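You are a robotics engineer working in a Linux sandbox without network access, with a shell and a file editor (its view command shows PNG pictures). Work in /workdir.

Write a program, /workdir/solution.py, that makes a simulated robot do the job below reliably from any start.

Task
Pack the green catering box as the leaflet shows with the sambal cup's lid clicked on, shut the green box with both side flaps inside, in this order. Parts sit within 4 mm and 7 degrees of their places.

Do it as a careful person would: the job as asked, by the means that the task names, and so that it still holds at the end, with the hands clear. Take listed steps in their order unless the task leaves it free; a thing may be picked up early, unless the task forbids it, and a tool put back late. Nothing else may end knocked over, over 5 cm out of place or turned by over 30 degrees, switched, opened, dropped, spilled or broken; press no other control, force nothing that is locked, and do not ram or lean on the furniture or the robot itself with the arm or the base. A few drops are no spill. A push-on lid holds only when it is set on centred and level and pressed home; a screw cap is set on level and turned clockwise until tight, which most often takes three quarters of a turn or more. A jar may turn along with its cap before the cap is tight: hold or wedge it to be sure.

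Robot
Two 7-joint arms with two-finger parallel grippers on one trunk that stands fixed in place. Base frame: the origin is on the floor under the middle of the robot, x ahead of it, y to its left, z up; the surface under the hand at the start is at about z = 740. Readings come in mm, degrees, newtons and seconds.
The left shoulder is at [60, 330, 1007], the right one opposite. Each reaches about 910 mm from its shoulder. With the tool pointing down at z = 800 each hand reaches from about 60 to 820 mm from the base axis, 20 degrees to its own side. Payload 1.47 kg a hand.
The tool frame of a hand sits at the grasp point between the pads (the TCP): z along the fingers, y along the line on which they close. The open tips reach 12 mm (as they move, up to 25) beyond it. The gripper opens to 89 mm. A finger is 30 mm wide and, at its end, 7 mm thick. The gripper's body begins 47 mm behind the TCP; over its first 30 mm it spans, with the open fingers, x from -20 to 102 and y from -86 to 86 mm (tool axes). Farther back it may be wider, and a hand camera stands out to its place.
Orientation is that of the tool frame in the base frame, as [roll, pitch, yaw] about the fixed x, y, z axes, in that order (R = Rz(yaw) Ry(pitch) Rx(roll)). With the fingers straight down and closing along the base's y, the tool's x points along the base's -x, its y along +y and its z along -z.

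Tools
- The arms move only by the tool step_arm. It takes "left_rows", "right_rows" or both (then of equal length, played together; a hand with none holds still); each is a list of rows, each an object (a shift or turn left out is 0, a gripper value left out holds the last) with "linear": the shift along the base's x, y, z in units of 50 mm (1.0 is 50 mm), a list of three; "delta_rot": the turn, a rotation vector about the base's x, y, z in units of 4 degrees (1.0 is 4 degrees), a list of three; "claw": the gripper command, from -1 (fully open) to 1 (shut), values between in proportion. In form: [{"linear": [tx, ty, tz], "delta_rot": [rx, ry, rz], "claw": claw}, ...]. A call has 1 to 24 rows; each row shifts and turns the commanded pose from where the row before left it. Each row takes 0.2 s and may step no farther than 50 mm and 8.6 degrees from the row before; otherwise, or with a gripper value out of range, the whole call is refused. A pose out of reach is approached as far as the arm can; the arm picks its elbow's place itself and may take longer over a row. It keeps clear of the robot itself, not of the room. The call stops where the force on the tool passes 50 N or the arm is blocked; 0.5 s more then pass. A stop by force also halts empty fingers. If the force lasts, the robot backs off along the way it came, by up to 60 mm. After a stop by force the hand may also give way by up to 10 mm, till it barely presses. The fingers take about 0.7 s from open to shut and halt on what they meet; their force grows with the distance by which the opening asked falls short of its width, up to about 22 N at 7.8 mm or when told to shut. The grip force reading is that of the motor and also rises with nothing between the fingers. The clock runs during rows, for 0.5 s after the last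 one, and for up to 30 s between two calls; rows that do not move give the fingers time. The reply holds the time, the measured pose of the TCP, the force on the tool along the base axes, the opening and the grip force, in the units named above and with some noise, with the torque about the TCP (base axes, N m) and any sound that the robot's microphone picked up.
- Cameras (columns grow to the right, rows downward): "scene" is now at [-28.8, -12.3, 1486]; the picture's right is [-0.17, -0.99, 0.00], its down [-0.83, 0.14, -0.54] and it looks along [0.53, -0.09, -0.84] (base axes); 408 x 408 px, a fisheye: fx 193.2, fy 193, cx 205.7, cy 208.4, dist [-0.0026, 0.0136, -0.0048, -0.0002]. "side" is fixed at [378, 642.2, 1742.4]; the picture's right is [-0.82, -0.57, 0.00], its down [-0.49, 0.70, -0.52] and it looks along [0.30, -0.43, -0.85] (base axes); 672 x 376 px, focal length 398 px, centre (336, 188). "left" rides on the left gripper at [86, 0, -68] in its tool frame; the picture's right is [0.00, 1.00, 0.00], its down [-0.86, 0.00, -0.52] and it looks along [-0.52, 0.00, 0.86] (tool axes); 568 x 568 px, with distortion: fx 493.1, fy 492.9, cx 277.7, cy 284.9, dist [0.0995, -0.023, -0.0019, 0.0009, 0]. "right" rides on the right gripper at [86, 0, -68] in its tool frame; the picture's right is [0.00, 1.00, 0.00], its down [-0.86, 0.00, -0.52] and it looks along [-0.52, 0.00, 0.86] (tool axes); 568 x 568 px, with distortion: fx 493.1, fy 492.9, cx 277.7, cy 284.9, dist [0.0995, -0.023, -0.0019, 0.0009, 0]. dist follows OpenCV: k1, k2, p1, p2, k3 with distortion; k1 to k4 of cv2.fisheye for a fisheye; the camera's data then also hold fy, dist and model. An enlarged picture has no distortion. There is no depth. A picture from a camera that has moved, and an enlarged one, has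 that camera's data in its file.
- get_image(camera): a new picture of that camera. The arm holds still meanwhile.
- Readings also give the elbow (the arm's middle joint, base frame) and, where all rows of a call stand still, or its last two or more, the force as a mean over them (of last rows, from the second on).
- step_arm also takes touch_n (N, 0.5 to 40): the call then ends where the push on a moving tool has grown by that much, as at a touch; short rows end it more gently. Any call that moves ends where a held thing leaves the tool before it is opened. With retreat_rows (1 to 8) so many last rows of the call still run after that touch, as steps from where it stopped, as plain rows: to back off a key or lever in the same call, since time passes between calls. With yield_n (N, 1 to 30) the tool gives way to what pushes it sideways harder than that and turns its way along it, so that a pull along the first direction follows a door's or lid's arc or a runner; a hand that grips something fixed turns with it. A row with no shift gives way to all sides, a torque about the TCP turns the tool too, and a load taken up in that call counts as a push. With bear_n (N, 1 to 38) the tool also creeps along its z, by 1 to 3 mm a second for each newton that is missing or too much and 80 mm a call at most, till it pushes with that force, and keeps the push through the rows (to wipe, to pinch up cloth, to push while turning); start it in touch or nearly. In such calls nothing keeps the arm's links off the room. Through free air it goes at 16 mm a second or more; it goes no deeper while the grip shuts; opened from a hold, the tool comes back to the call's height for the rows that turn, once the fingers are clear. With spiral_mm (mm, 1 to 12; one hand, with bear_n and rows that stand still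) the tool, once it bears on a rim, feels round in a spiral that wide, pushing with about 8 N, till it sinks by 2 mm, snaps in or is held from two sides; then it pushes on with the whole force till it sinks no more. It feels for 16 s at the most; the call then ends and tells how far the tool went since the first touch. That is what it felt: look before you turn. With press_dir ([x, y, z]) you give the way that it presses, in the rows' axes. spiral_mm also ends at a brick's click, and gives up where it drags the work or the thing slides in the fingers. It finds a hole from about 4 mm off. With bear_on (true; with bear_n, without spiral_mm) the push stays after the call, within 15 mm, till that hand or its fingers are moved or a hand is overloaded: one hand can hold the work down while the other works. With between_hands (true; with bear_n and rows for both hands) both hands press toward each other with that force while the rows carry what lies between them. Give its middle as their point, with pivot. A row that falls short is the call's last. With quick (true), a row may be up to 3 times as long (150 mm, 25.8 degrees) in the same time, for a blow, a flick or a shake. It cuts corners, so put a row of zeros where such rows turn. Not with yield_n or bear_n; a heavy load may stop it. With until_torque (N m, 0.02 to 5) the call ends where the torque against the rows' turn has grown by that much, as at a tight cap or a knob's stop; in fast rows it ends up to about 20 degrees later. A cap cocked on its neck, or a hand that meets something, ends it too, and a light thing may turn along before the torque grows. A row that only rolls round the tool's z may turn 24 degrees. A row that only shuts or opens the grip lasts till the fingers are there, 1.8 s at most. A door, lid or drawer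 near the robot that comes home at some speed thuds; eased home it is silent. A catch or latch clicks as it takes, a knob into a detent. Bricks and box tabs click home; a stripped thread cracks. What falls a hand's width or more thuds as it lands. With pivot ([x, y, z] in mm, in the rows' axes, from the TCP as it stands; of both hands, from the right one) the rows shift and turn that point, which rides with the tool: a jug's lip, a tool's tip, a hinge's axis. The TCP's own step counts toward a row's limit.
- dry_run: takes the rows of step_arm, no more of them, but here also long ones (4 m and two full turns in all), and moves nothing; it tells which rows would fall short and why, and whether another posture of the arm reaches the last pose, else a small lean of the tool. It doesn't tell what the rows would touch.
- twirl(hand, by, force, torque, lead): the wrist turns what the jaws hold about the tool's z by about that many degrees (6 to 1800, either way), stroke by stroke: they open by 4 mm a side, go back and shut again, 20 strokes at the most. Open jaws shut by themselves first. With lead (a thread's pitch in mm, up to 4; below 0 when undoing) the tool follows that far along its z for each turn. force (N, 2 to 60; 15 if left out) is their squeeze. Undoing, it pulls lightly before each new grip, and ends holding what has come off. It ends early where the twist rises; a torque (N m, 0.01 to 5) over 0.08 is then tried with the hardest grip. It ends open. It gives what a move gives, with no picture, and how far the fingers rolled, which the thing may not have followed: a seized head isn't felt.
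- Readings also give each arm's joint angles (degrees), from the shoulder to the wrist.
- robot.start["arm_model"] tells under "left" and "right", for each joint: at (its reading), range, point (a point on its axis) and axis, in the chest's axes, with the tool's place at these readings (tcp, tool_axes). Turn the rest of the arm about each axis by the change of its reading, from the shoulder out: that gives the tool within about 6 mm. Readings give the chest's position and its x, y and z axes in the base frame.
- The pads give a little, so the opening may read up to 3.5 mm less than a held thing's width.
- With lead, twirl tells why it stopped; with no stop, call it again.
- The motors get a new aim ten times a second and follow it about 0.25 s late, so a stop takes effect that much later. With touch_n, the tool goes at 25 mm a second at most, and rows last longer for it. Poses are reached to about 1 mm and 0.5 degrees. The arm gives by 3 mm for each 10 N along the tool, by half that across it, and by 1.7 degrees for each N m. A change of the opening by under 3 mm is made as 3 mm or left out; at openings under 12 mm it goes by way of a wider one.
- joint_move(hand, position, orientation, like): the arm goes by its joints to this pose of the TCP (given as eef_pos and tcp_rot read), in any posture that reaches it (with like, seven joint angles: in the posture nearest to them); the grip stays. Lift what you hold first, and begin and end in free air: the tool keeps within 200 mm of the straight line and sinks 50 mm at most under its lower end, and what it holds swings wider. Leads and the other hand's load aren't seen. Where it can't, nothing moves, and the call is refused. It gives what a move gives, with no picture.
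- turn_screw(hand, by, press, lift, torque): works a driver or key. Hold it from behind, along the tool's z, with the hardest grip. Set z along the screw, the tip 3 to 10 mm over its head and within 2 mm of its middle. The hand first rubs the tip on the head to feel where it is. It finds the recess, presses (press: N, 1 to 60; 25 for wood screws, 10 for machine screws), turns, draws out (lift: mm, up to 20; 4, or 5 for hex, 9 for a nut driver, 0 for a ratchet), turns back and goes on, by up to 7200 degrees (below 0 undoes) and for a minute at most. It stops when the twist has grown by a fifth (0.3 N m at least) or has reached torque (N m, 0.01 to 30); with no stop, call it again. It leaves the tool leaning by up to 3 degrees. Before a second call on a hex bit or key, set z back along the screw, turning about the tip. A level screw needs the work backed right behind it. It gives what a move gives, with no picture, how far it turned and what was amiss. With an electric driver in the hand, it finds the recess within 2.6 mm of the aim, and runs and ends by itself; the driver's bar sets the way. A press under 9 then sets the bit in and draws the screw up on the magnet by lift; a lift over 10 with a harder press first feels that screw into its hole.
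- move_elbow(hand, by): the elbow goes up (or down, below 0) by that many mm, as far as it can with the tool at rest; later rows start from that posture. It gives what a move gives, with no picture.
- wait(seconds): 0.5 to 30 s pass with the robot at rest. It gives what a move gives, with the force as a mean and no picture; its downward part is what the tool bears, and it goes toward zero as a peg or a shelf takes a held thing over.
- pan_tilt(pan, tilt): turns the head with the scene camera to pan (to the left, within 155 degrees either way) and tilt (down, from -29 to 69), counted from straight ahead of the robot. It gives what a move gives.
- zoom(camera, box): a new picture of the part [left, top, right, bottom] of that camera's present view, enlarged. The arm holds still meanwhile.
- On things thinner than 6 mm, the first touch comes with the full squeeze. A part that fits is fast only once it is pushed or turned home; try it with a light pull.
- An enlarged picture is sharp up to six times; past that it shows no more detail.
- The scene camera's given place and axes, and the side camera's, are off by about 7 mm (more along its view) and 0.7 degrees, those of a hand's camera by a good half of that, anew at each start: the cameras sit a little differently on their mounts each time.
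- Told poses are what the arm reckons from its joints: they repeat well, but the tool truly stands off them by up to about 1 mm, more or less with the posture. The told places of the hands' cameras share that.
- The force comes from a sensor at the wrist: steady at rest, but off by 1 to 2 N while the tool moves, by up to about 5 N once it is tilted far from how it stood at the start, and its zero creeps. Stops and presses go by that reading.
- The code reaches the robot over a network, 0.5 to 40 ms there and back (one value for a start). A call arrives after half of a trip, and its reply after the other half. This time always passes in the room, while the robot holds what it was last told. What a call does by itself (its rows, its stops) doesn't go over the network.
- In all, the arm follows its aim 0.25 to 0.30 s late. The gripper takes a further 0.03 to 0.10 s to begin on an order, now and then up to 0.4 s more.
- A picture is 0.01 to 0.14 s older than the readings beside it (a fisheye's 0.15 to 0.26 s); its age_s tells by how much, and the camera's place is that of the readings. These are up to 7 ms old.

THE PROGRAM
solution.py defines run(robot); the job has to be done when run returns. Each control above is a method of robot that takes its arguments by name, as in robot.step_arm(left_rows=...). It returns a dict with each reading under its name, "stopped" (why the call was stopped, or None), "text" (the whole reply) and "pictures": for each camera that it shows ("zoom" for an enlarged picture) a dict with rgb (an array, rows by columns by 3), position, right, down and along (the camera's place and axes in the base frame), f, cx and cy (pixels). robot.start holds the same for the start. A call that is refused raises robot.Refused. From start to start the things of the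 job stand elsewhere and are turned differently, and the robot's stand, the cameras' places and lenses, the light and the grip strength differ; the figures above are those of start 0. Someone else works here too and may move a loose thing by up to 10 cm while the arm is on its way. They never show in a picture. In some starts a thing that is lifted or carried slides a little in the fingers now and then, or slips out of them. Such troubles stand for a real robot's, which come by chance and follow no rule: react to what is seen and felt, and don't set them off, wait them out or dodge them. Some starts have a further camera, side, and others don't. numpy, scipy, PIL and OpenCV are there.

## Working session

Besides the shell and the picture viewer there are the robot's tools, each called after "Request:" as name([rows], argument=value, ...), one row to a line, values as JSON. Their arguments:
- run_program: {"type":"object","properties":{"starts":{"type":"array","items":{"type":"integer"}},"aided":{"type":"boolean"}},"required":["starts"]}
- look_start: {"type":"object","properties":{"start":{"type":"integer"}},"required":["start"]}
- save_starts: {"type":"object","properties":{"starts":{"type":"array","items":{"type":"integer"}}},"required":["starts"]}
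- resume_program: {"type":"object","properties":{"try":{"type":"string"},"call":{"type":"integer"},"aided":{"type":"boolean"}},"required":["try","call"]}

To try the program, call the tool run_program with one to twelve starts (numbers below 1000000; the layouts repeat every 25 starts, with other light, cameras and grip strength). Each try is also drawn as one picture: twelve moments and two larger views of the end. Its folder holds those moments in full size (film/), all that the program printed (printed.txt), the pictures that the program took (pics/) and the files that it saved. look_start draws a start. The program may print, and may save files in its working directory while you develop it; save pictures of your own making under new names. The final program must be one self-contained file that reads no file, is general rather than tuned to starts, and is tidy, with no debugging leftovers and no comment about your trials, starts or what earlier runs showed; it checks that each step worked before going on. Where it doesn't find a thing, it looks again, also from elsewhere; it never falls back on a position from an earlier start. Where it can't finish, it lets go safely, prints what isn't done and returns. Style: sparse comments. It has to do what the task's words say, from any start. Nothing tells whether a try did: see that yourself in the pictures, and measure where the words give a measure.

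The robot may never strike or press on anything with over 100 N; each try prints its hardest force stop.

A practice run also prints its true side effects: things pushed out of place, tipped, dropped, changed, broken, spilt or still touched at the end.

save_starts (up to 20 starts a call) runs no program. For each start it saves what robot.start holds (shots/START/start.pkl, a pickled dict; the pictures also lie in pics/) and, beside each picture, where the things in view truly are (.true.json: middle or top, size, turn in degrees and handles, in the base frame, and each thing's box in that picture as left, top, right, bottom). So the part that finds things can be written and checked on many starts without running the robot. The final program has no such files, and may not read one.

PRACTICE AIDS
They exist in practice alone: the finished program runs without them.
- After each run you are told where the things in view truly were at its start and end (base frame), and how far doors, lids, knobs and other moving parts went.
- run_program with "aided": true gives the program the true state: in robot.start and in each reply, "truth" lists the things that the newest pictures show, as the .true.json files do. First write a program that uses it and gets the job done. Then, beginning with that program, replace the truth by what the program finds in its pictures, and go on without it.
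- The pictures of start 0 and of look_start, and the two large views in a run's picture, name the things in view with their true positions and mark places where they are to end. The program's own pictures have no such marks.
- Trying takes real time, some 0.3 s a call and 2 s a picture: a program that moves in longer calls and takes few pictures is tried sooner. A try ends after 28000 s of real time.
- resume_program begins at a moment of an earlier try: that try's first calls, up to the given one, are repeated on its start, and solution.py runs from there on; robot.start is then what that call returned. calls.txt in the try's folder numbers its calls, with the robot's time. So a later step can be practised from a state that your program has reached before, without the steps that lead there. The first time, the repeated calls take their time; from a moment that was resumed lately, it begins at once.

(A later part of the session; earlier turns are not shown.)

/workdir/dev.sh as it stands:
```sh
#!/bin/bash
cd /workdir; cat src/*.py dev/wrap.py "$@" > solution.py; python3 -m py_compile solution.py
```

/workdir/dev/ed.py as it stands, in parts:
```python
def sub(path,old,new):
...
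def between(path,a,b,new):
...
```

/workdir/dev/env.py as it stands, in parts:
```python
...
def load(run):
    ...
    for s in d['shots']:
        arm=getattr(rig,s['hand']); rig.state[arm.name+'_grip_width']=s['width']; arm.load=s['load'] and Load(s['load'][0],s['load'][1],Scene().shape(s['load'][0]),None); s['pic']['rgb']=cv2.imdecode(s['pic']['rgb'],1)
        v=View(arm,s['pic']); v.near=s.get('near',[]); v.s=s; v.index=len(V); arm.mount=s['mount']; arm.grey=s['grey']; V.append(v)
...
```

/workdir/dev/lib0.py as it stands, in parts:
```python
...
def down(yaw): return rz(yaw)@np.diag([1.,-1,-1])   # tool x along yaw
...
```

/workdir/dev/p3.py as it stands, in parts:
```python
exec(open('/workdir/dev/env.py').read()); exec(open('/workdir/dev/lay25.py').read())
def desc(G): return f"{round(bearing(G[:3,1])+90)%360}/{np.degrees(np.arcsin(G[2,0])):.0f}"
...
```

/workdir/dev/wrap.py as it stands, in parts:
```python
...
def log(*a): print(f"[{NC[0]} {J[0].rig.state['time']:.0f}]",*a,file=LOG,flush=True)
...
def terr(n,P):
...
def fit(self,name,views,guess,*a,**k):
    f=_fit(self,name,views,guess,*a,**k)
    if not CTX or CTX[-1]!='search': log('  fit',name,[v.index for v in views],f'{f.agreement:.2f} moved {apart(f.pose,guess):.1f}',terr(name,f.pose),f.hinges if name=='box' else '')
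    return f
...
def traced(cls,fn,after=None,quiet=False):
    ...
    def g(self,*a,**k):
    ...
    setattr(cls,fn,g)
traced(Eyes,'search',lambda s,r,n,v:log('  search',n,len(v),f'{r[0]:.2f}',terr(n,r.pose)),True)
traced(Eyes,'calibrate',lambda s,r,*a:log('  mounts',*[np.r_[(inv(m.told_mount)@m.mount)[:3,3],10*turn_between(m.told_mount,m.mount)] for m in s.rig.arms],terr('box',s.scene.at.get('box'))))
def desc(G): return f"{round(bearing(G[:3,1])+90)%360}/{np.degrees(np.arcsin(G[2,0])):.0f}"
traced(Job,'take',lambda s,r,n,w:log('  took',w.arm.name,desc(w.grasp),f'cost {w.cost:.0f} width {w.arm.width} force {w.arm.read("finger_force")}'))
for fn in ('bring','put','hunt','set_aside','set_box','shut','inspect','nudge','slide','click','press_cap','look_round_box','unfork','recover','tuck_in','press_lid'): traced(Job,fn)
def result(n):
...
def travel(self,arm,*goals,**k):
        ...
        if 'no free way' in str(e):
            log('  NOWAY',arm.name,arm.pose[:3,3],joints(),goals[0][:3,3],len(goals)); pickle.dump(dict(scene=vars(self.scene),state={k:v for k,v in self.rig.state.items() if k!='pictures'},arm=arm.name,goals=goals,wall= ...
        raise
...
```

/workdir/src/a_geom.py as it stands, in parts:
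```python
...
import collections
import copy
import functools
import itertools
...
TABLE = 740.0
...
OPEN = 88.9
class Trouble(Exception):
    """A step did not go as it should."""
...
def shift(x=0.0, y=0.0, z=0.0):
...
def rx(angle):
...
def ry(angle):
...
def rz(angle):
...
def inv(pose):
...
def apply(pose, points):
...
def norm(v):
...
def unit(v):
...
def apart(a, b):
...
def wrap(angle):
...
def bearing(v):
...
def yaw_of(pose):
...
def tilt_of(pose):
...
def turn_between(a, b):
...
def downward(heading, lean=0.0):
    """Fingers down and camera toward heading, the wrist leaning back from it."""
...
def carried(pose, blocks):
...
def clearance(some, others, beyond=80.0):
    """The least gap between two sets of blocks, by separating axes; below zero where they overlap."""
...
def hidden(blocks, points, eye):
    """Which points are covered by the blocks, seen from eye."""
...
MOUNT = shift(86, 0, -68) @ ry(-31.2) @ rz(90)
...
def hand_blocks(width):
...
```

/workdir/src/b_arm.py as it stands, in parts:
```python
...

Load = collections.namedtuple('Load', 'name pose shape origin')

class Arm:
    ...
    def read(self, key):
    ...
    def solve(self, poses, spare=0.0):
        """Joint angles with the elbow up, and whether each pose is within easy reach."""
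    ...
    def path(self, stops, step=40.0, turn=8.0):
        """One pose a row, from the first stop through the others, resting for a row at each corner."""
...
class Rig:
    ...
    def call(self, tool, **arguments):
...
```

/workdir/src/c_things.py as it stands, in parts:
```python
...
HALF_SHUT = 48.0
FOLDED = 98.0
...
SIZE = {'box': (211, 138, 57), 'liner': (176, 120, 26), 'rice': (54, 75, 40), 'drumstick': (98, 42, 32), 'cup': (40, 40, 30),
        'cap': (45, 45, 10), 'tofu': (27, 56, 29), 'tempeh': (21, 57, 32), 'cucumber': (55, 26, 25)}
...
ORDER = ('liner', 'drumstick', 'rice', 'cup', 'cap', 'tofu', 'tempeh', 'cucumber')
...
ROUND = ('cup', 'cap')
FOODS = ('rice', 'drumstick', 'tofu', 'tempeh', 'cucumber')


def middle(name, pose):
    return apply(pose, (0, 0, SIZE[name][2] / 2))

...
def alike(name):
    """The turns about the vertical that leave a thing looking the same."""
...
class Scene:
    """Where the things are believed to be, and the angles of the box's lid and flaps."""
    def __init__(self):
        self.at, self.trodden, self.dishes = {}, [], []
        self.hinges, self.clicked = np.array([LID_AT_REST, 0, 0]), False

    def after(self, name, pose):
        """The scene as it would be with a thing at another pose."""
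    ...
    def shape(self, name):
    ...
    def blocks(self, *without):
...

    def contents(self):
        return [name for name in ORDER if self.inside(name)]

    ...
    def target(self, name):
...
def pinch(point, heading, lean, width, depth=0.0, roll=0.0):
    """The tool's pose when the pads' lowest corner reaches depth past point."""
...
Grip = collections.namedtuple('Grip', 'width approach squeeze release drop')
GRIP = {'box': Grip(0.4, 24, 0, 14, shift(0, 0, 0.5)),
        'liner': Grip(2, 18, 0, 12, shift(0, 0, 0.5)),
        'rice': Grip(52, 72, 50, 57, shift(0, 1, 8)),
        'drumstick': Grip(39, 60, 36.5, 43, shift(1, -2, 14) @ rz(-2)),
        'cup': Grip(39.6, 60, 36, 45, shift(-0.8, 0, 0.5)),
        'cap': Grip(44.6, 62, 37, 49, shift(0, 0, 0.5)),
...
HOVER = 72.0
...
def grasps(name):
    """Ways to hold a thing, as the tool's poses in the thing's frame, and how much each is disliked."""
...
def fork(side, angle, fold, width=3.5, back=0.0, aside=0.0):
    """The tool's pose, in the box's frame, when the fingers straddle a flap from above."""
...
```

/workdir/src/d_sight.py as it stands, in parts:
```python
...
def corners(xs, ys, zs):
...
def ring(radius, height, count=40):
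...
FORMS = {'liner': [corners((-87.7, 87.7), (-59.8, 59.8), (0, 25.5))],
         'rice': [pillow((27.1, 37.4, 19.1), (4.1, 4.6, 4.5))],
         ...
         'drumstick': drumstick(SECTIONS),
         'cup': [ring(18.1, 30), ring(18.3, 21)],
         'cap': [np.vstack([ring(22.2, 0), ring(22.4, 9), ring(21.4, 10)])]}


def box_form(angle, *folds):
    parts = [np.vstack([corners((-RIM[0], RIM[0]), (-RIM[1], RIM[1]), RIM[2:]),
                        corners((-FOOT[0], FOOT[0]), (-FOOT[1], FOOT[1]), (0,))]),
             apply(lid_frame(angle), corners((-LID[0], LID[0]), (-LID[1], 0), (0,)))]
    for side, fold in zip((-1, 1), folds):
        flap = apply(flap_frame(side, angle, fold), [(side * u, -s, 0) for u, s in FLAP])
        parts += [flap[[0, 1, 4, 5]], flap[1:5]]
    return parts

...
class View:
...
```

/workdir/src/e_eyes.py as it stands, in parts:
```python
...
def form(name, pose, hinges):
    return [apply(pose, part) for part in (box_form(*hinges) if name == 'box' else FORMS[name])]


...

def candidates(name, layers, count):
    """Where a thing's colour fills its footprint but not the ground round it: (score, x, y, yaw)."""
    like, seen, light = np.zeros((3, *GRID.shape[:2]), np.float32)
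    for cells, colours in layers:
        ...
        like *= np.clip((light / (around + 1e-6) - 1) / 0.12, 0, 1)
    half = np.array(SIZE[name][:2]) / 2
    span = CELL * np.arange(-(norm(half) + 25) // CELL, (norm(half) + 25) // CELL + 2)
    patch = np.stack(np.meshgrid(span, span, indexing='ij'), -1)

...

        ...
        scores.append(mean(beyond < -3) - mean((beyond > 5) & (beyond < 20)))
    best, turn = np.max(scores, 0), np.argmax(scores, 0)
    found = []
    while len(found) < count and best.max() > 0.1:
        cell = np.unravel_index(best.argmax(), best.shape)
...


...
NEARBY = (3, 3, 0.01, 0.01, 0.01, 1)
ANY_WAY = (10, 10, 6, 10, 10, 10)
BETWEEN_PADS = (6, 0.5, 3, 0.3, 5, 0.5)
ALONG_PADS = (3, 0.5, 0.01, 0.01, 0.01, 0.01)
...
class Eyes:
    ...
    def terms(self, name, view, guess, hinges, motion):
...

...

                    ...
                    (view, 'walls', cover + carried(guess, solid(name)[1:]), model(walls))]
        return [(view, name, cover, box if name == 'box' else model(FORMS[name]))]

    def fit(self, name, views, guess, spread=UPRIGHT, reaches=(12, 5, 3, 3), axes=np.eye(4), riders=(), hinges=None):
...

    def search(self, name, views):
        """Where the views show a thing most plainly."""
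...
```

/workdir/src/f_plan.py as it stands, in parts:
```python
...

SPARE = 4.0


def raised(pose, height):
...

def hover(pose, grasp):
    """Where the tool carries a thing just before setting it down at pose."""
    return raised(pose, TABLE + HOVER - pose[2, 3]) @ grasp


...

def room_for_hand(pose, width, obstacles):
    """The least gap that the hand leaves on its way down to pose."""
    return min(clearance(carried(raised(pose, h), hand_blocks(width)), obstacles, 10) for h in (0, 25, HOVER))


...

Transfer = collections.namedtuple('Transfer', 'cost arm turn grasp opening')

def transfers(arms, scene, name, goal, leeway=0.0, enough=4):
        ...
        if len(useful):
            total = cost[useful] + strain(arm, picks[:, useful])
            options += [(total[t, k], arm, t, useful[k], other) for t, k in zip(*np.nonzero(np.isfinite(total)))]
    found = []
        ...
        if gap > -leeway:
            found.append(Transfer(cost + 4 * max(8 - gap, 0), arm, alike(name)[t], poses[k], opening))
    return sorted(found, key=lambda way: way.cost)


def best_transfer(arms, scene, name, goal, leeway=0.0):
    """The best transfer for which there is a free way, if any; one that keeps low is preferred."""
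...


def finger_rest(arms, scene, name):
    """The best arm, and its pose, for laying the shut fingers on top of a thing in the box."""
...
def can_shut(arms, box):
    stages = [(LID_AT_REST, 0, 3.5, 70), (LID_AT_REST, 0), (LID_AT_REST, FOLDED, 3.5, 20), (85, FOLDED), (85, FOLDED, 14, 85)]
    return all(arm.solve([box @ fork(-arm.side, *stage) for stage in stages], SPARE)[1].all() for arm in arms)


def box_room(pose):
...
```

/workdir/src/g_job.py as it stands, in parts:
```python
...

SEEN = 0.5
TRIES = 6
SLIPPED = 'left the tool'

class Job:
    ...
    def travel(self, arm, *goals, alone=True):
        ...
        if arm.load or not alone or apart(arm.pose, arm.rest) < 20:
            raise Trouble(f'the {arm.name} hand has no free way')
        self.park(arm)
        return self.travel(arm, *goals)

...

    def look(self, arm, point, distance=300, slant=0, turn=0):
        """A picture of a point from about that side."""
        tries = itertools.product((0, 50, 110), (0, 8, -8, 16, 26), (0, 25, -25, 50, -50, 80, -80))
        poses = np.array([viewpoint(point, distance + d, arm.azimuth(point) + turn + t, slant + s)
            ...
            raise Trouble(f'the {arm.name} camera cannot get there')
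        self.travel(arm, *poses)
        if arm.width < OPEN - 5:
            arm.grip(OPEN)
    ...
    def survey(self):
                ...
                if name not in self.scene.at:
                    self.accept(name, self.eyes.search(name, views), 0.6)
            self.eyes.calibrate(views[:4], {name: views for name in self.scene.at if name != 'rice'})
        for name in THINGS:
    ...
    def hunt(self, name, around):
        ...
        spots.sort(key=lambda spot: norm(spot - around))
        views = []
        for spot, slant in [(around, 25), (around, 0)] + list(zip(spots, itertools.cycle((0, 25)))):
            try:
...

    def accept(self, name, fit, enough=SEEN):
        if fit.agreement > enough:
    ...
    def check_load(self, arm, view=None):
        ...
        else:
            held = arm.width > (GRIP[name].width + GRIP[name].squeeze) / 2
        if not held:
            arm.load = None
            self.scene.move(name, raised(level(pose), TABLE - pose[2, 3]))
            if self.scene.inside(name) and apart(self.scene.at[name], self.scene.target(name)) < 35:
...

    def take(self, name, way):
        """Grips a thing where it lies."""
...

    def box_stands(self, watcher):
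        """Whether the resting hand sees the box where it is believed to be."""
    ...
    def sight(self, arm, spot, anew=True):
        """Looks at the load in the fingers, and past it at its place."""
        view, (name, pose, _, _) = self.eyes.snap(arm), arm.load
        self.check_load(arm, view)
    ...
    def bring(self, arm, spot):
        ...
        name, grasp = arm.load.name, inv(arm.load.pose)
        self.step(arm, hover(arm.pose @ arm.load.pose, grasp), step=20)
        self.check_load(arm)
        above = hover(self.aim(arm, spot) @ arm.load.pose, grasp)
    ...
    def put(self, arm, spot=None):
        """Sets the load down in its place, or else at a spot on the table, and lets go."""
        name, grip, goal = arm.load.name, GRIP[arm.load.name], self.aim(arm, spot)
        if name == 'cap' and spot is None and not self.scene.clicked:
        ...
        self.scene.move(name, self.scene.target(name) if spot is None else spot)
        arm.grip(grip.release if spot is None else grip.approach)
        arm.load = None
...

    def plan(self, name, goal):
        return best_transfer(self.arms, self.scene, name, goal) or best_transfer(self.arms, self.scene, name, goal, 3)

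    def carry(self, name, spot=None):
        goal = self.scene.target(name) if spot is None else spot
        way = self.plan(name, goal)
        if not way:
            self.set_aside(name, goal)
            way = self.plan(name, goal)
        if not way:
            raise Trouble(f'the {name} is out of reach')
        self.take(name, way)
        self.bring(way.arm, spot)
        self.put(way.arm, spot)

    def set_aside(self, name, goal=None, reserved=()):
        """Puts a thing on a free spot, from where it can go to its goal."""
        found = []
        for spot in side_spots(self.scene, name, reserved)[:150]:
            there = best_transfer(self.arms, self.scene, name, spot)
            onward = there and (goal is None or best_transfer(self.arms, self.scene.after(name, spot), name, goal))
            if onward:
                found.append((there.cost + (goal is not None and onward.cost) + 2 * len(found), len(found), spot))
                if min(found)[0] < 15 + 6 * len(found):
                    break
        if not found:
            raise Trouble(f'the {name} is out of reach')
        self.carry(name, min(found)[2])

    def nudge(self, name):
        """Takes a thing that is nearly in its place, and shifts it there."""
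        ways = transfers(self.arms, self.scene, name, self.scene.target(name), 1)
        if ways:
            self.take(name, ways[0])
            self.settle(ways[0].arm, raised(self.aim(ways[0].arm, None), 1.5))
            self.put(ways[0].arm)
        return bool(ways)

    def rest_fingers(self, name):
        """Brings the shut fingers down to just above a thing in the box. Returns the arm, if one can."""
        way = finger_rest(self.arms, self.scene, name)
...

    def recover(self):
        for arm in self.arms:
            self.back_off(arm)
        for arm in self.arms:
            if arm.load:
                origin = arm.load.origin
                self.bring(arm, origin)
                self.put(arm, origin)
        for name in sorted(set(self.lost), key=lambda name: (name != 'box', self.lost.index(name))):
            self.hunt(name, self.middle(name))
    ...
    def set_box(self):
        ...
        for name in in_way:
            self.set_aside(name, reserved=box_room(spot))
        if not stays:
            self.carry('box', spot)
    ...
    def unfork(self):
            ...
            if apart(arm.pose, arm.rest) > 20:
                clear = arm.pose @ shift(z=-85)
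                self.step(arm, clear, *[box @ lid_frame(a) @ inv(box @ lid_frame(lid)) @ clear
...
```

```bash
cd /workdir
cp -r src src_040; python3 - <<'E'
import sys; sys.path.insert(0,'dev')
from ed import *
C,D,E,F,G='src/c_things.py','src/d_sight.py','src/e_eyes.py','src/f_plan.py','src/g_job.py'
sub('src/b_arm.py',"'name pose shape origin')","'name pose shape origin way')")
sub(C,"FOODS = ('rice', 'drumstick', 'tofu', 'tempeh', 'cucumber')\n","""FOODS = ('rice', 'drumstick', 'tofu', 'tempeh', 'cucumber')
# How a thing may come to lie after a fall, and from what tilt it drops back onto its base.
LYING = {'rice': [ry(90)], 'drumstick': [rx(75), rx(-75)], 'cup': [ry(85)], 'cap': [ry(180)], 'tofu': [ry(90)], 'tempeh': [ry(90)]}
STEADY = {'rice': 25, 'drumstick': 40, 'cup': 12, 'cap': 66, 'tofu': 18, 'tempeh': 10, 'cucumber': 30}
""")
sub(C,"        self.at, self.trodden, self.dishes = {}, [], []\n","        self.at, self.trodden, self.dishes, self.failed, self.fallen = {}, [], [], [], set()\n")
sub(D,"""         'cup': [ring(18.1, 30), ring(18.3, 21)],
""","""         'cup': [np.vstack([ring(17.5, 0), ring(20, 30)])],
""")
sub(D,"""ring(21.4, 10)])]}

""","""ring(21.4, 10)])]}
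SAMBAL = [ring(18.1, 30), ring(18.3, 21)]
HOLLOW = [ring(20.3, 0), ring(20.3, 8.5)]


def laid(name, pose, floor):
    \"\"\"The pose, raised or lowered until the thing rests on floor.\"\"\"
    points = np.vstack(FORMS[name])
    return shift(z=floor + points[:, 2].min() - apply(pose, points)[:, 2].min()) @ pose

""")
sub(E,"""(box_form(*hinges) if name == 'box' else FORMS[name])]""","""(box_form(*hinges) if name == 'box' else SAMBAL if name == 'cup' else FORMS[name])]""")
between(E,"def candidates(","    like, seen, light",'''def candidates(name, half, layers, allowed):
    """Where a thing's colour fills its footprint but not the ground round it: (score, x, y, yaw)."""
''')
sub(E,"    half = np.array(SIZE[name][:2]) / 2\n","")
sub(E,"    best, turn = np.max(scores, 0), np.argmax(scores, 0)\n","    best, turn = np.max(scores, 0) * allowed, np.argmax(scores, 0)\n")
sub(E,"len(found) < count and","len(found) < 4 and")
sub(E,"ANY_WAY = (10, 10, 6, 10, 10, 10)\n","ANY_WAY = (10, 10, 10, 18, 18, 12)\n")
sub(E,"""        return [(view, name, cover, box if name == 'box' else model(FORMS[name]))]
""","""        if name == 'cup':
            inward = unit(apply(inv(guess), view.camera[:3, 3]) - (0, 0, 30))[2] > 0.3
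            return [(view, name, cover, model(SAMBAL))] * int(inward) + [(view, 'rice', cover, model(FORMS[name]))] * int(tilt_of(guess) > 40)
        return [(view, name, cover, box if name == 'box' else model(FORMS[name]))]
""")
between(E,"    def search(",None,'''    def search(self, name, views, rests=(np.eye(4),), floor=TABLE, allowed=True):
        """Where the views show a thing, lying in one of these ways; the plainest first."""
        fits, big = [Fit(0.0, 0.0, None, None)], name in ('box', 'liner')
        for rest in rests:
            size = np.abs(rest[:3, :3]).round() @ SIZE[name]
            tone = 'rice' if name == 'cup' and tilt_of(rest) > 40 else name
            layers = plan_view(views, floor + (55 if name == 'box' else min(20, size[2])), self.scene.blocks(name, *ORDER))
            for score, x, y, yaw in candidates(tone, size[:2] / 2, layers, allowed):
                for turn in (0, 180) if big or name == 'drumstick' or tone != name else (-12, 12) if name == 'rice' else (0,):
                    guess = shift(x, y, floor) @ rz(yaw + turn) @ shift(*-middle(name, rest)[:2]) @ rest
                    guess = guess if big else laid(name, guess, floor + 4 * (name in FOODS))
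                    fit = self.fit(name, views, guess, ANY_LEVEL if name in self.scene.at and not big else UPRIGHT,
                                   (40, 25, 12, 5, 3) if name == 'box' else (16, 8, 4, 3))
                    plain = min(1, score / (0.45 if big or name in self.scene.fallen else 0.7)) * min(1, fit.shown / 0.6)
                    fits.append(fit._replace(agreement=fit.agreement * plain))
        return sorted(fits, key=lambda fit: -fit.agreement)

    def judge(self, name, views, pose):
        """How well a pose suits the views, each of which may be off by a little."""
        fits = [self.fit(name, [view], pose, (2, 2, 2, 0.01, 0.01, 0.5), (5, 3, 3)) for view in views]
        return sum(fit.agreement * fit.shown for fit in fits) / max(sum(fit.shown for fit in fits), 1.2)

    def locate(self, name, views, point):
        """How a thing near point lies, be it on its side or propped up on something."""
        rests, near = [np.eye(4)] + LYING.get(name, []) * (name != 'cap'), norm(GRID - point[:2]) < 45
        found = [fit for rest in rests for floor in (TABLE, TABLE + 22)
                 for fit in self.search(name, views, [rest], floor, near)[:2] if fit.pose is not None]
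        fits = [Fit(0.0, 0.0, None, None)]
        for fit in found:
            resting = laid(name, fit.pose, TABLE)
            if fit.pose[2, 3] < resting[2, 3] + 9:
                pose = self.fit(name, views, shift(z=4 * (fit.pose[2, 3] > resting[2, 3] + 2)) @ resting).pose
                fits.append(fit._replace(pose=pose, agreement=self.judge(name, views, pose) + 0.02 * (tilt_of(pose) < 1)))
            spread = np.array(ANY_WAY) * (1, 1, 1, name != 'cucumber' or 1e-3, 1, 1)
            pose = self.fit(name, views, fit.pose, spread, (16, 10, 5, 3, 3), rz(yaw_of(fit.pose))).pose
            fits.append(fit._replace(pose=pose, agreement=self.judge(name, views, pose) - 0.07))
        return max(fits, key=lambda fit: fit.agreement)

    def hollow_up(self, views, pose):
        """How plainly the views show the inside of the cap, were it to lie upside down."""
        found = []
        for view in views:
            rings = [apply(self.fit('cap', [view], pose, NEARBY).pose @ shift(z=10) @ ry(180), part) for part in HOLLOW]
            a, b, share, normals = view.outline(rings, 3, common=True)
            spots = np.vstack(rings)[a] + share * (np.vstack(rings)[b] - np.vstack(rings)[a])
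            deep = (a >= len(rings[0])) & ~hidden(self.cover('cap', view), spots, view.camera[:3, 3])
            if deep.sum() > 10:
                found.append(np.median(view.edges('cap', view.project(spots[deep]), normals[deep], 2)[0].max(1)))
        return found
''')
# planner
sub(F,'''def hover(pose, grasp):
    """Where the tool carries a thing just before setting it down at pose."""
    return raised(pose, TABLE + HOVER - pose[2, 3]) @ grasp
''','''def hover(pose, grasp, out=UP):
    """Where the tool carries a thing just before setting it down at pose."""
    return shift(*out * max(TABLE + HOVER - pose[2, 3], 25) / out[2]) @ pose @ grasp
''')
sub(F,"SPARE = 4.0\n","SPARE = 4.0\nUP = np.array([0, 0, 1.0])\n")
sub(F,'''def room_for_hand(pose, width, obstacles):
    """The least gap that the hand leaves on its way down to pose."""
    return min(clearance(carried(raised(pose, h), hand_blocks(width)), obstacles, 10) for h in (0, 25, HOVER))
''','''def room_for_hand(pose, width, obstacles, out=UP):
    """The least gap that the hand leaves on its way down to pose."""
    return min(clearance(carried(shift(*out * h / out[2]) @ pose, hand_blocks(width)), obstacles, 10) for h in (0, 20, 45, HOVER))


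def shunned(scene, poses):
    """A cost for the tool's poses that have been tried in vain."""
    return sum(40 * ((norm((poses - pose)[..., :3, 3]) < 12) & (norm((poses - pose)[..., :3, 1:3]).sum(-1) < 0.3))
               for pose in scene.failed)
''')
sub(F,"'cost arm turn grasp opening')","'cost arm turn grasp grip out')")
sub(F,"total = cost[useful] + strain(arm, picks[:, useful])\n","total = cost[useful] + strain(arm, picks[:, useful]) + shunned(scene, picks[:, useful])\n")
sub(F,"alike(name)[t], poses[k], opening))","alike(name)[t], poses[k], grip._replace(approach=opening), UP))")
between(F,"def best_transfer(","def finger_rest(",'''def carrying_route(scene, name, way, goal):
    body = hand_blocks(way.grip.width) + carried(inv(way.grasp), scene.shape(name))
    obstacles = scene.obstacles(name) + carried(way.arm.other.rest, hand_blocks(OPEN))
    start = hover(scene.at[name], way.turn @ way.grasp, way.out)
    return route(way.arm, start, hover(goal, way.grasp), body, obstacles, scene.at['box'], spare=SPARE / 2)


def best_transfer(arms, scene, name, goal, leeway=0.0):
    """The best transfer for which there is a free way, if any; one that keeps low is preferred."""
    found = []
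    for way in transfers(arms, scene, name, goal, leeway)[:6]:
        if found and way.cost > min(found)[0]:
            break
        stops = carrying_route(scene, name, way, goal)
        if stops:
            found.append((way.cost + max(stop[2, 3] for stop in stops) - hover(goal, way.grasp)[2, 3], len(found), way))
    return min(found)[2] if found else None


def odd_grasps(name, pose):
    """Ways to grip a thing across any of its sides, however it lies: (dislike, the tool's pose, grip)."""
    points, usual = np.vstack(FORMS[name]), grasps(name)[0][0, :3, 1]
    centre = apply(pose, (-20, 0, 14.3)) if name == 'drumstick' else middle(name, pose)
    height = centre[2] - apply(pose, points)[:, 2].min()
    sides = [(rz if name in ROUND else rx)(angle)[:3, 1] for angle in range(0, 180, 15)]
    if name not in (*ROUND, 'drumstick'):
        sides = np.eye(3)
    for side, sign in itertools.product(sides, (1, -1)):
        across, wider = sign * pose[:3, :3] @ side, np.ptp(points @ side) - np.ptp(points @ usual)
        grip = Grip(*np.minimum(np.array(GRIP[name][:4]) + wider, OPEN), np.eye(4))
        roll = np.degrees(np.arcsin(np.clip(across[2], -1, 1)))
        if grip.width < 78 and abs(roll) < 40:
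            for lean, depth in itertools.product((-38, -30, -20, 0, 20, 32, 44, 53, 62), {min(height - 2, d) for d in (2, 7, 14)}):
                tool = pinch(centre, bearing(across) - 90, lean, grip.width, depth, roll)
                yield abs(lean) / 3 + abs(roll) + 2 * (min(height - 2, 10) - min(depth, 10)), tool, grip


@functools.cache
def attitudes():
    ways = np.array(list(itertools.product(range(-58, 65, 2), range(-35, 36, 5))))
    return np.array([rx(roll) @ downward(0, lean) for lean, roll in ways]), np.abs(ways) @ (0.3, 1)


def footing(name, grasp, grip, rest):
    """The cost of letting a thing go so that it comes to lie as rest says, and its pose then, above the origin."""
    (turns, dislike), unit_block = attitudes(), corners((-1, 1), (-1, 1), (-1, 1))
    hand = np.vstack([apply(pose, unit_block * half) for width in grip[::3][:2] for pose, half in hand_blocks(width)])
    ups, thing = turns[:, 2, :3], apply(inv(grasp), np.vstack(FORMS[name]))
    tilt = np.degrees(np.arccos(np.clip(ups @ (rest @ grasp)[2, :3], -1, 1))) / (STEADY[name] if tilt_of(rest) < 1 else 8)
    fall = np.maximum((thing @ ups.T).min(0) - (hand @ ups.T).min(0) + 3, 0)
    cost = np.where((tilt < 1) & (fall < (30 if name == 'cap' else 9)), 60 * tilt ** 2 + 1.5 * fall + dislike, np.inf)
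    pose = turns[cost.argmin()] @ inv(grasp)
    return cost.min(), laid(name, shift(*-middle(name, pose)) @ pose, TABLE + fall[cost.argmin()])


def odd_transfers(arms, scene, name, rest):
    """Ways to take up a thing that lies awkwardly, the best first, each with the pose for letting it go."""
    pose, found = scene.at[name], []
    ways = [(dislike, tool, grip, *footing(name, inv(pose) @ tool, grip, rest)) for dislike, tool, grip in odd_grasps(name, pose)]
    ways = [(dislike + cost, tool, grip, release) for dislike, tool, grip, cost, release in ways if np.isfinite(cost)]
    for arm in arms if ways else ():
        tools = np.array([way[1] for way in ways])
        obstacles = scene.obstacles(name) + carried(arm.other.rest, hand_blocks(OPEN))
        for (cost, tool, grip, release), more in zip(ways, strain(arm, tools) + shunned(scene, tools)):
            for out, opening in itertools.product((UP, -tool[:3, 2]), (grip.approach, grip.release + 4)) if np.isfinite(more) else ():
                gap = room_for_hand(tool, opening, obstacles, out)
                if gap > 0.5 and arm.solve(hover(pose, inv(pose) @ tool, out), SPARE)[1][0]:
                    more += 3 * (8 - min(gap, 8)) + grip.approach - opening + 30 * (room_for_hand(tool, opening, scene.dishes, out) < 0)
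                    found.append((Transfer(cost + more, arm, np.eye(4), inv(pose) @ tool, grip._replace(approach=opening), out), release))
                    break
    return sorted(found, key=lambda pair: pair[0].cost)


def landings(scene, name, way, release):
    """Free places at which the tool can let go of a thing, the best first."""
    obstacles = scene.obstacles(name) + scene.dishes + carried(way.arm.other.rest, hand_blocks(OPEN))
    places = [spot[:2, 3] for spot in side_spots(scene, name) if abs(yaw_of(spot)) < 1]
    poses = np.array([shift(*place) @ rz(yaw) @ release for place in places for yaw in range(0, 360, 30)])
    costs = strain(way.arm, poses @ way.grasp) + np.arange(len(poses)) // 12 * 2
    for k in np.argsort(costs)[:60]:
        if np.isfinite(costs[k]) and room_for_hand(poses[k] @ way.grasp, way.grip.approach, obstacles[:-1]) > 1:
            yield poses[k]


def rescue_plan(arms, scene, name, detour=True):
    """A transfer and a spot by which a thing gets upright onto the free table, or else lies better for that."""
    lying = [turn @ rest for rest in LYING.get(name, []) for turn in (np.eye(4), inv(rest @ rest))]
    for rest in [np.eye(4)] + lying * detour:
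        for way, release in odd_transfers(arms, scene, name, rest)[:6]:
            for spot in itertools.islice(landings(scene, name, way, release), 6):
                if carrying_route(scene, name, way, spot) and (
                        tilt_of(rest) < 1 or rescue_plan(arms, scene.after(name, laid(name, spot, TABLE)), name, False)):
                    return way, spot
    return None


''')
sub(F,'''    return all(arm.solve([box @ fork(-arm.side, *stage) for stage in stages], SPARE)[1].all() for arm in arms)
''','''    return all(arm.solve([box @ fork(-arm.side, *stage) for stage in stages], SPARE)[1].all()
               and arm.solve(box @ fork(-arm.side, HALF_SHUT, FOLDED, 14, 80))[0][0, 3] < 167 for arm in arms)
''')
sub(F,"obstacles[:-1]) > 1","obstacles) > 1")
# job
sub(G,"self.accept(name, self.eyes.search(name, views), 0.6)\n            self.eyes.cal","self.accept(name, self.eyes.search(name, views)[0], 0.6)\n            self.eyes.cal")
sub(G,'''    def look(self, arm, point, distance=300, slant=0, turn=0):
        """A picture of a point from about that side."""
''','''    def look(self, arm, point, distance=300, slant=0, turn=0, screens=()):
        """A picture of a point from about that side, past the screens if that can be done."""
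''')
sub(G,'''        self.travel(arm, *poses)
''','''        self.travel(arm, *sorted(poses, key=lambda pose: hidden(screens, np.array([point]), (pose @ MOUNT)[:3, 3])[0]))
''')
between(G,"        views = []\n        for spot, slant in [(around","    def accept(",'''        views, allowed = [], np.ones(GRID.shape[:2], bool)
        screens = carried(self.scene.at['box'], self.scene.shape('box')) if name != 'box' and 'box' in self.scene.at else []
        for spot, slant in [(around, 25), (around, 0)] + list(zip(spots, itertools.cycle((0, 25)))):
            with contextlib.suppress(Trouble):
                views.append(self.look(self.free_arm(spot), [*spot[:2], TABLE + 15], 420, slant, 0, screens))
            if len(views) < 2:
                continue
            fit = self.eyes.search(name, views, [np.eye(4)] + LYING.get(name, []) * (name == 'cup'), allowed=allowed)[0]
            if name == 'box' and self.accept(name, fit, 0.6):
                self.scene.hinges = fit.hinges
                return
            if name != 'box' and fit.agreement > 0.2:
                if self.examine(name, middle(name, fit.pose), screens):
                    return
                allowed &= norm(GRID - middle(name, fit.pose)[:2]) > 25
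        raise Trouble(f'the {name} was not found')

    def examine(self, name, point, screens):
        """Looks closely, from several sides, at what may be the thing."""
        arm, views = self.free_arm(point), []
        for slant, turn in ((35, -80), (38, 0), (35, 80), (0, 0)):
            with contextlib.suppress(Trouble):
                views.append(self.look(arm, point, 240 + SIZE[name][0] / 2, slant, turn, screens))
        fit = self.eyes.locate(name, views, point)
        if name == 'cap' and fit.agreement > 0.45 and max(self.eyes.hollow_up(views, fit.pose), default=0) > HOLLOW_SEEN:
            fit = fit._replace(pose=fit.pose @ shift(z=10) @ ry(180))
        return self.accept(name, fit, 0.45)

''')
sub('src/a_geom.py',"import copy\n","import contextlib\nimport copy\n")
sub(G,"SEEN = 0.5\n","SEEN = 0.5\nHOLLOW_SEEN = 0.09\n")
sub(G,'''            held = arm.width > (GRIP[name].width + GRIP[name].squeeze) / 2
        if not held:
            arm.load = None
''','''            held = arm.width > (arm.load.way.grip.width + 2 * arm.load.way.grip.squeeze) / 3
        if not held:
            arm.load = None
            self.scene.fallen.add(name)
''')
between(G,"    def take(self","    def box_stands(",'''    def close_on(self, arm, name, grip):
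        """Shuts the fingers on a thing, on food no harder than it needs; False if it is not between them."""
        openings = [grip.squeeze] + [grip.squeeze - 1.3, grip.squeeze - 2.6] * (name in FOODS)
        if name == 'tofu':  # once it has fallen, it may lie with its thicker side across
            openings = [grip.squeeze + 2.2] * (name in self.scene.fallen) + [grip.squeeze]
        for opening in openings:
            if opening != openings[0]:
                arm.grip(grip.release + 2)
            arm.grip(opening)
            self.rig.call('wait', seconds=0.5)
            if arm.read('finger_force') > (0.9 if name == 'tofu' else 2):
                break
        if name in FOODS:
            return abs(arm.width - grip.width) < 3.5 and arm.read('finger_force') > 0.5
        return (grip.width + 2 * grip.squeeze) / 3 < arm.width < grip.width + 3

    def take(self, name, way):
        """Grips a thing where it lies."""
        arm, hold, at = way.arm, way.turn @ way.grasp, self.scene.at
        inside, before = self.scene.inside(name), at[name]

        def see(views):
            if inside:
                self.register(views[0])
            if not self.update(name, views, enough=0.35 if name in self.scene.fallen else SEEN) or apart(before, at[name]) > 10:
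                raise self.miss(name)

        views = []
        if not inside:
            views.append(self.look(arm, self.middle(name), 400 if name == 'box' else 300, 25 if tilt_of(at[name] @ hold) < 165 else 0,
                                   0, self.scene.blocks(name)))
            see(views)
        arm.grip(way.grip.approach)
        self.scene.failed.append(at[name] @ hold)
        self.travel(arm, hover(at[name], hold, way.out))
        see([self.eyes.snap(arm)] + views * (name == 'box' or tilt_of(at[name] @ hold) < 140))
        goal = at[name] @ hold
        self.step(arm, shift(*45 * way.out) @ goal)
        try:
            self.step(arm, goal, step=10, touch_n=5)
            self.settle(arm, goal)
            view = self.eyes.snap(arm)
            if name not in ('box', 'liner') and self.eyes.fit(name, [view], at[name], NEARBY).agreement < 0.25:
                raise self.miss(name)
            if not self.close_on(arm, name, way.grip):
                arm.grip(way.grip.approach)
                raise self.miss(name, 'is not between the fingers')
        except Trouble:
            self.lost.append(name)
            self.step(arm, hover(at[name], hold, way.out), step=20)
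            raise
        self.scene.failed.pop()
        origin = at.pop(name) @ way.turn
        arm.load = Load(name, inv(arm.pose) @ origin, self.scene.shape(name), origin, way)

''')
sub(G,"(name, pose, _, _) = self.eyes.snap(arm), arm.load","name, pose = self.eyes.snap(arm), arm.load.name, arm.load.pose")
sub(G,"        self.step(arm, hover(arm.pose @ arm.load.pose, grasp), step=20)\n","        if arm.pose[2, 3] < hover(arm.load.origin, grasp)[2, 3]:\n            self.step(arm, hover(arm.pose @ arm.load.pose, grasp, arm.load.way.out), step=20)\n")
sub(G,"name, grip, goal = arm.load.name, GRIP[arm.load.name], self.aim(arm, spot)","name, grip, goal = arm.load.name, arm.load.way.grip, self.aim(arm, spot)")
sub(G,"arm.grip(grip.release if spot is None else grip.approach)","arm.grip(grip.release if spot is None else max(grip.approach, min(grip.release + 10, OPEN)))")
between(G,"    def plan(self","    def nudge(self",'''    def plan(self, name, goal):
        if name in ('box', 'liner') or self.scene.stands(name):
            return best_transfer(self.arms, self.scene, name, goal) or best_transfer(self.arms, self.scene, name, goal, 3)
        return None

    def move(self, name, way, spot):
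        self.take(name, way)
        self.bring(way.arm, spot)
        self.put(way.arm, spot)

    def carry(self, name, spot=None):
        """Takes a thing to its place, or else to a spot on the table; if need be, by way of other spots."""
        goal = self.scene.target(name) if spot is None else spot
        for _ in range(5):
            way = self.plan(name, goal)
            if way:
                return self.move(name, way, spot)
            if not self.set_aside(name, goal) and not self.rescue(name):
                break
        raise self.miss(name, 'is out of reach')

    def set_aside(self, name, goal=None, reserved=()):
        """Puts a thing on a free spot, from where it can go to its goal; False if there is none."""
        found = []
        if name in ('box', 'liner') or self.scene.stands(name) and can_pick(self.arms, self.scene, name):
            for spot in side_spots(self.scene, name, reserved)[:150]:
                way = best_transfer(self.arms, self.scene, name, spot)
                onward = way and (goal is None or best_transfer(self.arms, self.scene.after(name, spot), name, goal))
                if onward:
                    found.append((way.cost + (goal is not None and onward.cost) + 2 * len(found), len(found), way, spot))
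                    if min(found)[0] < 15 + 6 * len(found):
                        break
        if found:
            self.move(name, *min(found)[2:])
        return bool(found)

    def rescue(self, name):
        """Gets a thing that lies on its side, or in a tight place, upright onto the free table; False if it cannot."""
        plan = name in STEADY and rescue_plan(self.arms, self.scene, name)
        if plan:
            self.move(name, *plan)
            self.hunt(name, self.middle(name))
        return bool(plan)

''')
sub(G,"            self.set_aside(name, reserved=box_room(spot))\n","""            if not self.set_aside(name, reserved=box_room(spot)):
                self.rescue(name)
                raise Trouble(f'the {name} is in the way of the box')
""")
sub(G,'''            if arm.load:
                origin = arm.load.origin
                self.bring(arm, origin)
                self.put(arm, origin)
''','''            self.unload(arm)
''')
sub(G,"    def recover(self):\n",'''    def unload(self, arm):
        """Puts a load back where it came from, or else sets it down on whatever lies below."""
        with contextlib.suppress(Trouble):
            if arm.load and arm.load.way.out is UP:
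                self.bring(arm, arm.load.origin)
                self.put(arm, arm.load.origin)
        if arm.load:
            name, pose, grip = arm.load.name, arm.pose @ arm.load.pose, arm.load.way.grip
            self.follow({arm: arm.path([arm.pose, raised(arm.pose, TABLE - pose[2, 3])], 15)[1:]}, touch_n=3)
            self.scene.move(name, arm.pose @ arm.load.pose)
            self.lost.append(name)
            arm.grip(grip.approach)
            arm.load = None
            self.back_off(arm)

    def recover(self):
''')
sub(C,"    def contents(self):\n",'''    def stands(self, name):
        return tilt_of(self.at[name]) < 1 and self.at[name][2, 3] < TABLE + (30 if name == 'cap' else 6)

    def contents(self):
''')
sub(F,"def carrying_route(",'''def can_pick(arms, scene, name):
    """Whether a thing can be gripped in one of the usual ways."""
    picks, obstacles = (scene.at[name] @ alike(name)[:, None] @ grasps(name)[0]).reshape(-1, 4, 4), scene.obstacles(name)
    opening = GRIP[name].release + 3 if scene.inside(name) else GRIP[name].approach
    reached = np.isfinite([strain(arm, picks) for arm in arms]).any(0)
    return any(room_for_hand(pick, opening, obstacles + scene.dishes * (name not in FOODS)) > 0 for pick in picks[reached])


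def carrying_route(''')
sub(G,"            raise Trouble(f'the {arm.name} hand has no free way')\n        self.park(arm)\n","""            if arm.pose[2, 3] > TABLE + 330 or not arm.solve(raised(arm.pose, 40), -25)[1][0]:
                raise Trouble(f'the {arm.name} hand has no free way')
            self.step(arm, raised(arm.pose, 40), step=20, touch_n=5)
            return self.travel(arm, *goals, alone=alone)
        self.park(arm)
""")
sub(G,"clear = arm.pose @ shift(z=-85)","clear = arm.pose @ shift(z=-80)")
W='dev/wrap.py'
sub(W,"f'{r[0]:.2f}',terr(n,r.pose)),True)","f'{r[0][0]:.2f}',terr(n,r[0].pose)) if 'locate' not in CTX else 0,True)")
sub(W,"lambda s,r,n,v:log('  search'","lambda s,r,n,v,*a:log('  search'")
sub(W,"if not CTX or CTX[-1]!='search':","if not CTX or CTX[-1] not in('search','locate','hollow_up'):")
sub(W,"for fn in ('bring',","""traced(Eyes,'locate',lambda s,r,n,v,p:log('  LOCATE',n,[w.index for w in v],f'{r.agreement:.2f}',r.pose is not None and f"tilt {tilt_of(r.pose):.0f} true {TR.get(n,{}).get('tilt')} err {middle(n,r.pose)-TR.get(n,{}).get('centre',0)} in {s.scene.after(n,r.pose).inside(n)}"),True)
traced(Eyes,'hollow_up',lambda s,r,*a:log('  HOLLOW',np.array(r)*100,TR.get('cap',{}).get('tilt')),True)
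_plan=rescue_plan
def rescue_plan(arms,scene,name,detour=True):
    t=_time.process_time(); r=_plan(arms,scene,name,detour)
    if detour:
        pickle.dump(dict(scene=vars(scene),start=START,wall=arms[0].rig.wall,name=name),open(f'rescue_{NC[0]}.pkl','wb'))
        log('  RESCUE',name,f'{_time.process_time()-t:.0f}s',r and f"{r[0].arm.name} cost {r[0].cost:.0f} pick {desc(scene.at[name]@r[0].grasp)} place {desc(r[1]@r[0].grasp)} tilt {tilt_of(r[1]):.0f} at {r[1][:3,3]} w {r[0].grip.width:.0f}/{r[0].grip.approach:.0f} out {r[0].out}")
    return r
for fn in ('rescue','unload','bring',""")
sub(W,"load=arm.load and tuple(arm.load)),open","load=arm.load and tuple(arm.load[:4])+(None,)),open")
sub('dev/env.py',"Scene().shape(s['load'][0]),None)","Scene().shape(s['load'][0]),None,None)")
E
cat > dev/drop.py <<'E'

# ---- dev only: lets things fall on the way, to exercise the recovery
DROPPED=set(); DICE=[None]; DROP_P=0.6; DROP_ONLY=ORDER[1:]
_lead=Job.lead
def lead(self,arm,*stops):
    if DICE[0] is None: DICE[0]=np.random.default_rng(int(abs(START['left_eef_pos'][0]*10))+SEED)
    n=arm.load and arm.load.name
    if n in DROP_ONLY and n not in DROPPED and 'rescue' not in CTX:
        DROPPED.add(n)
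        if DICE[0].random()<DROP_P:
            poses=arm.path([arm.pose,*stops],28)[1:]; k=int(DICE[0].random()**1.3*len(poses))
            if k>2: _lead(self,arm,*poses[:k-2][::-1][::2][::-1]) if len(stops)>1 else _lead(self,arm,poses[k-3])
            P=np.array([arm.pose,*poses[max(k-2,0):k+3]]); g=arm.load.way.grip
            rows=[{'linear':(d/50).tolist(),'delta_rot':(t/4).tolist()} for d,t in zip(np.diff(P[:,:3,3],axis=0),turn_between(P[:-1],P[1:]))]
            rows[min(1,len(rows)-1)]['claw']=1-2*(g.width+7)/OPEN
            self.rig.call('step_arm',**{arm.name+'_rows':rows+[{},{}]}); arm.grip(g.squeeze); self.check_load(arm)
    return _lead(self,arm,*stops)
Job.lead=lead
Job.shut=lambda self: None
SEED=0
E
./dev.sh dev/drop.py; cat dev/p3.py | head -30
```

```text
exec(open('/workdir/dev/env.py').read()); exec(open('/workdir/dev/lay25.py').read())
def desc(G): return f"{round(bearing(G[:3,1])+90)%360}/{np.degrees(np.arcsin(G[2,0])):.0f}"
for s in [int(a) for a in sys.argv[1:]] or range(25):
    rig,sc=layout(s); rig.wall=min(-500,*(p[1,3]-110 for p in sc.at.values())); t=time.time(); best=None; n=0
    if len(sc.at)<9: print(s,'missing',set(ORDER)-set(sc.at)); continue
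    for pose,inway in itertools.islice(box_spots(rig.arms,sc),5):
        n+=1
        w=[None] if pose is sc.at['box'] else transfers(rig.arms,sc,'box',pose)
        if not w: continue
        h=hard_things(rig.arms,sc,pose)
        if best is None or h<best[0]: best=(h,pose,w[0]); IW=inway
        if h==0: break
    t1=time.time()-t
    if best is None: print(s,'NO SPOT',n); continue
    h,pose,w=best; out=[f"box {pose[:2,3].round()} {yaw_of(pose):.0f} n{n} h{h} {IW or ''}"]
    for name in ('box',)+ORDER:
        goal=pose if name=='box' else sc.target(name)
        if name=='box' and w is None: continue
        t=time.time(); w=best_transfer(rig.arms,sc,name,goal) or best_transfer(rig.arms,sc,name,goal,3); txt='NONE'
        if w:
            held=w.turn@w.grasp; body=hand_blocks(GRIP[name].width)+carried(inv(held),sc.shape(name))
            r=route(w.arm,hover(sc.at[name],held),hover(goal,w.grasp),body,sc.obstacles(name)+carried(w.arm.other.rest,hand_blocks(OPEN)),sc.at['box'])
            txt=f"{w.arm.name[0]}{desc(w.grasp)}"+(f"c{w.cost:.0f}" if w.cost>70 else '')+(f" h{max(p[2,3] for p in r)-r[-1][2,3]:.0f}" if max(p[2,3] for p in r)-r[-1][2,3]>8 else '')+(f" {time.time()-t:.0f}s" if time.time()-t>4 else '')
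        out.append(f"{name[:3]}:{txt}"); sc.move(name,goal)
    print(s,' '.join(out),flush=True)
```

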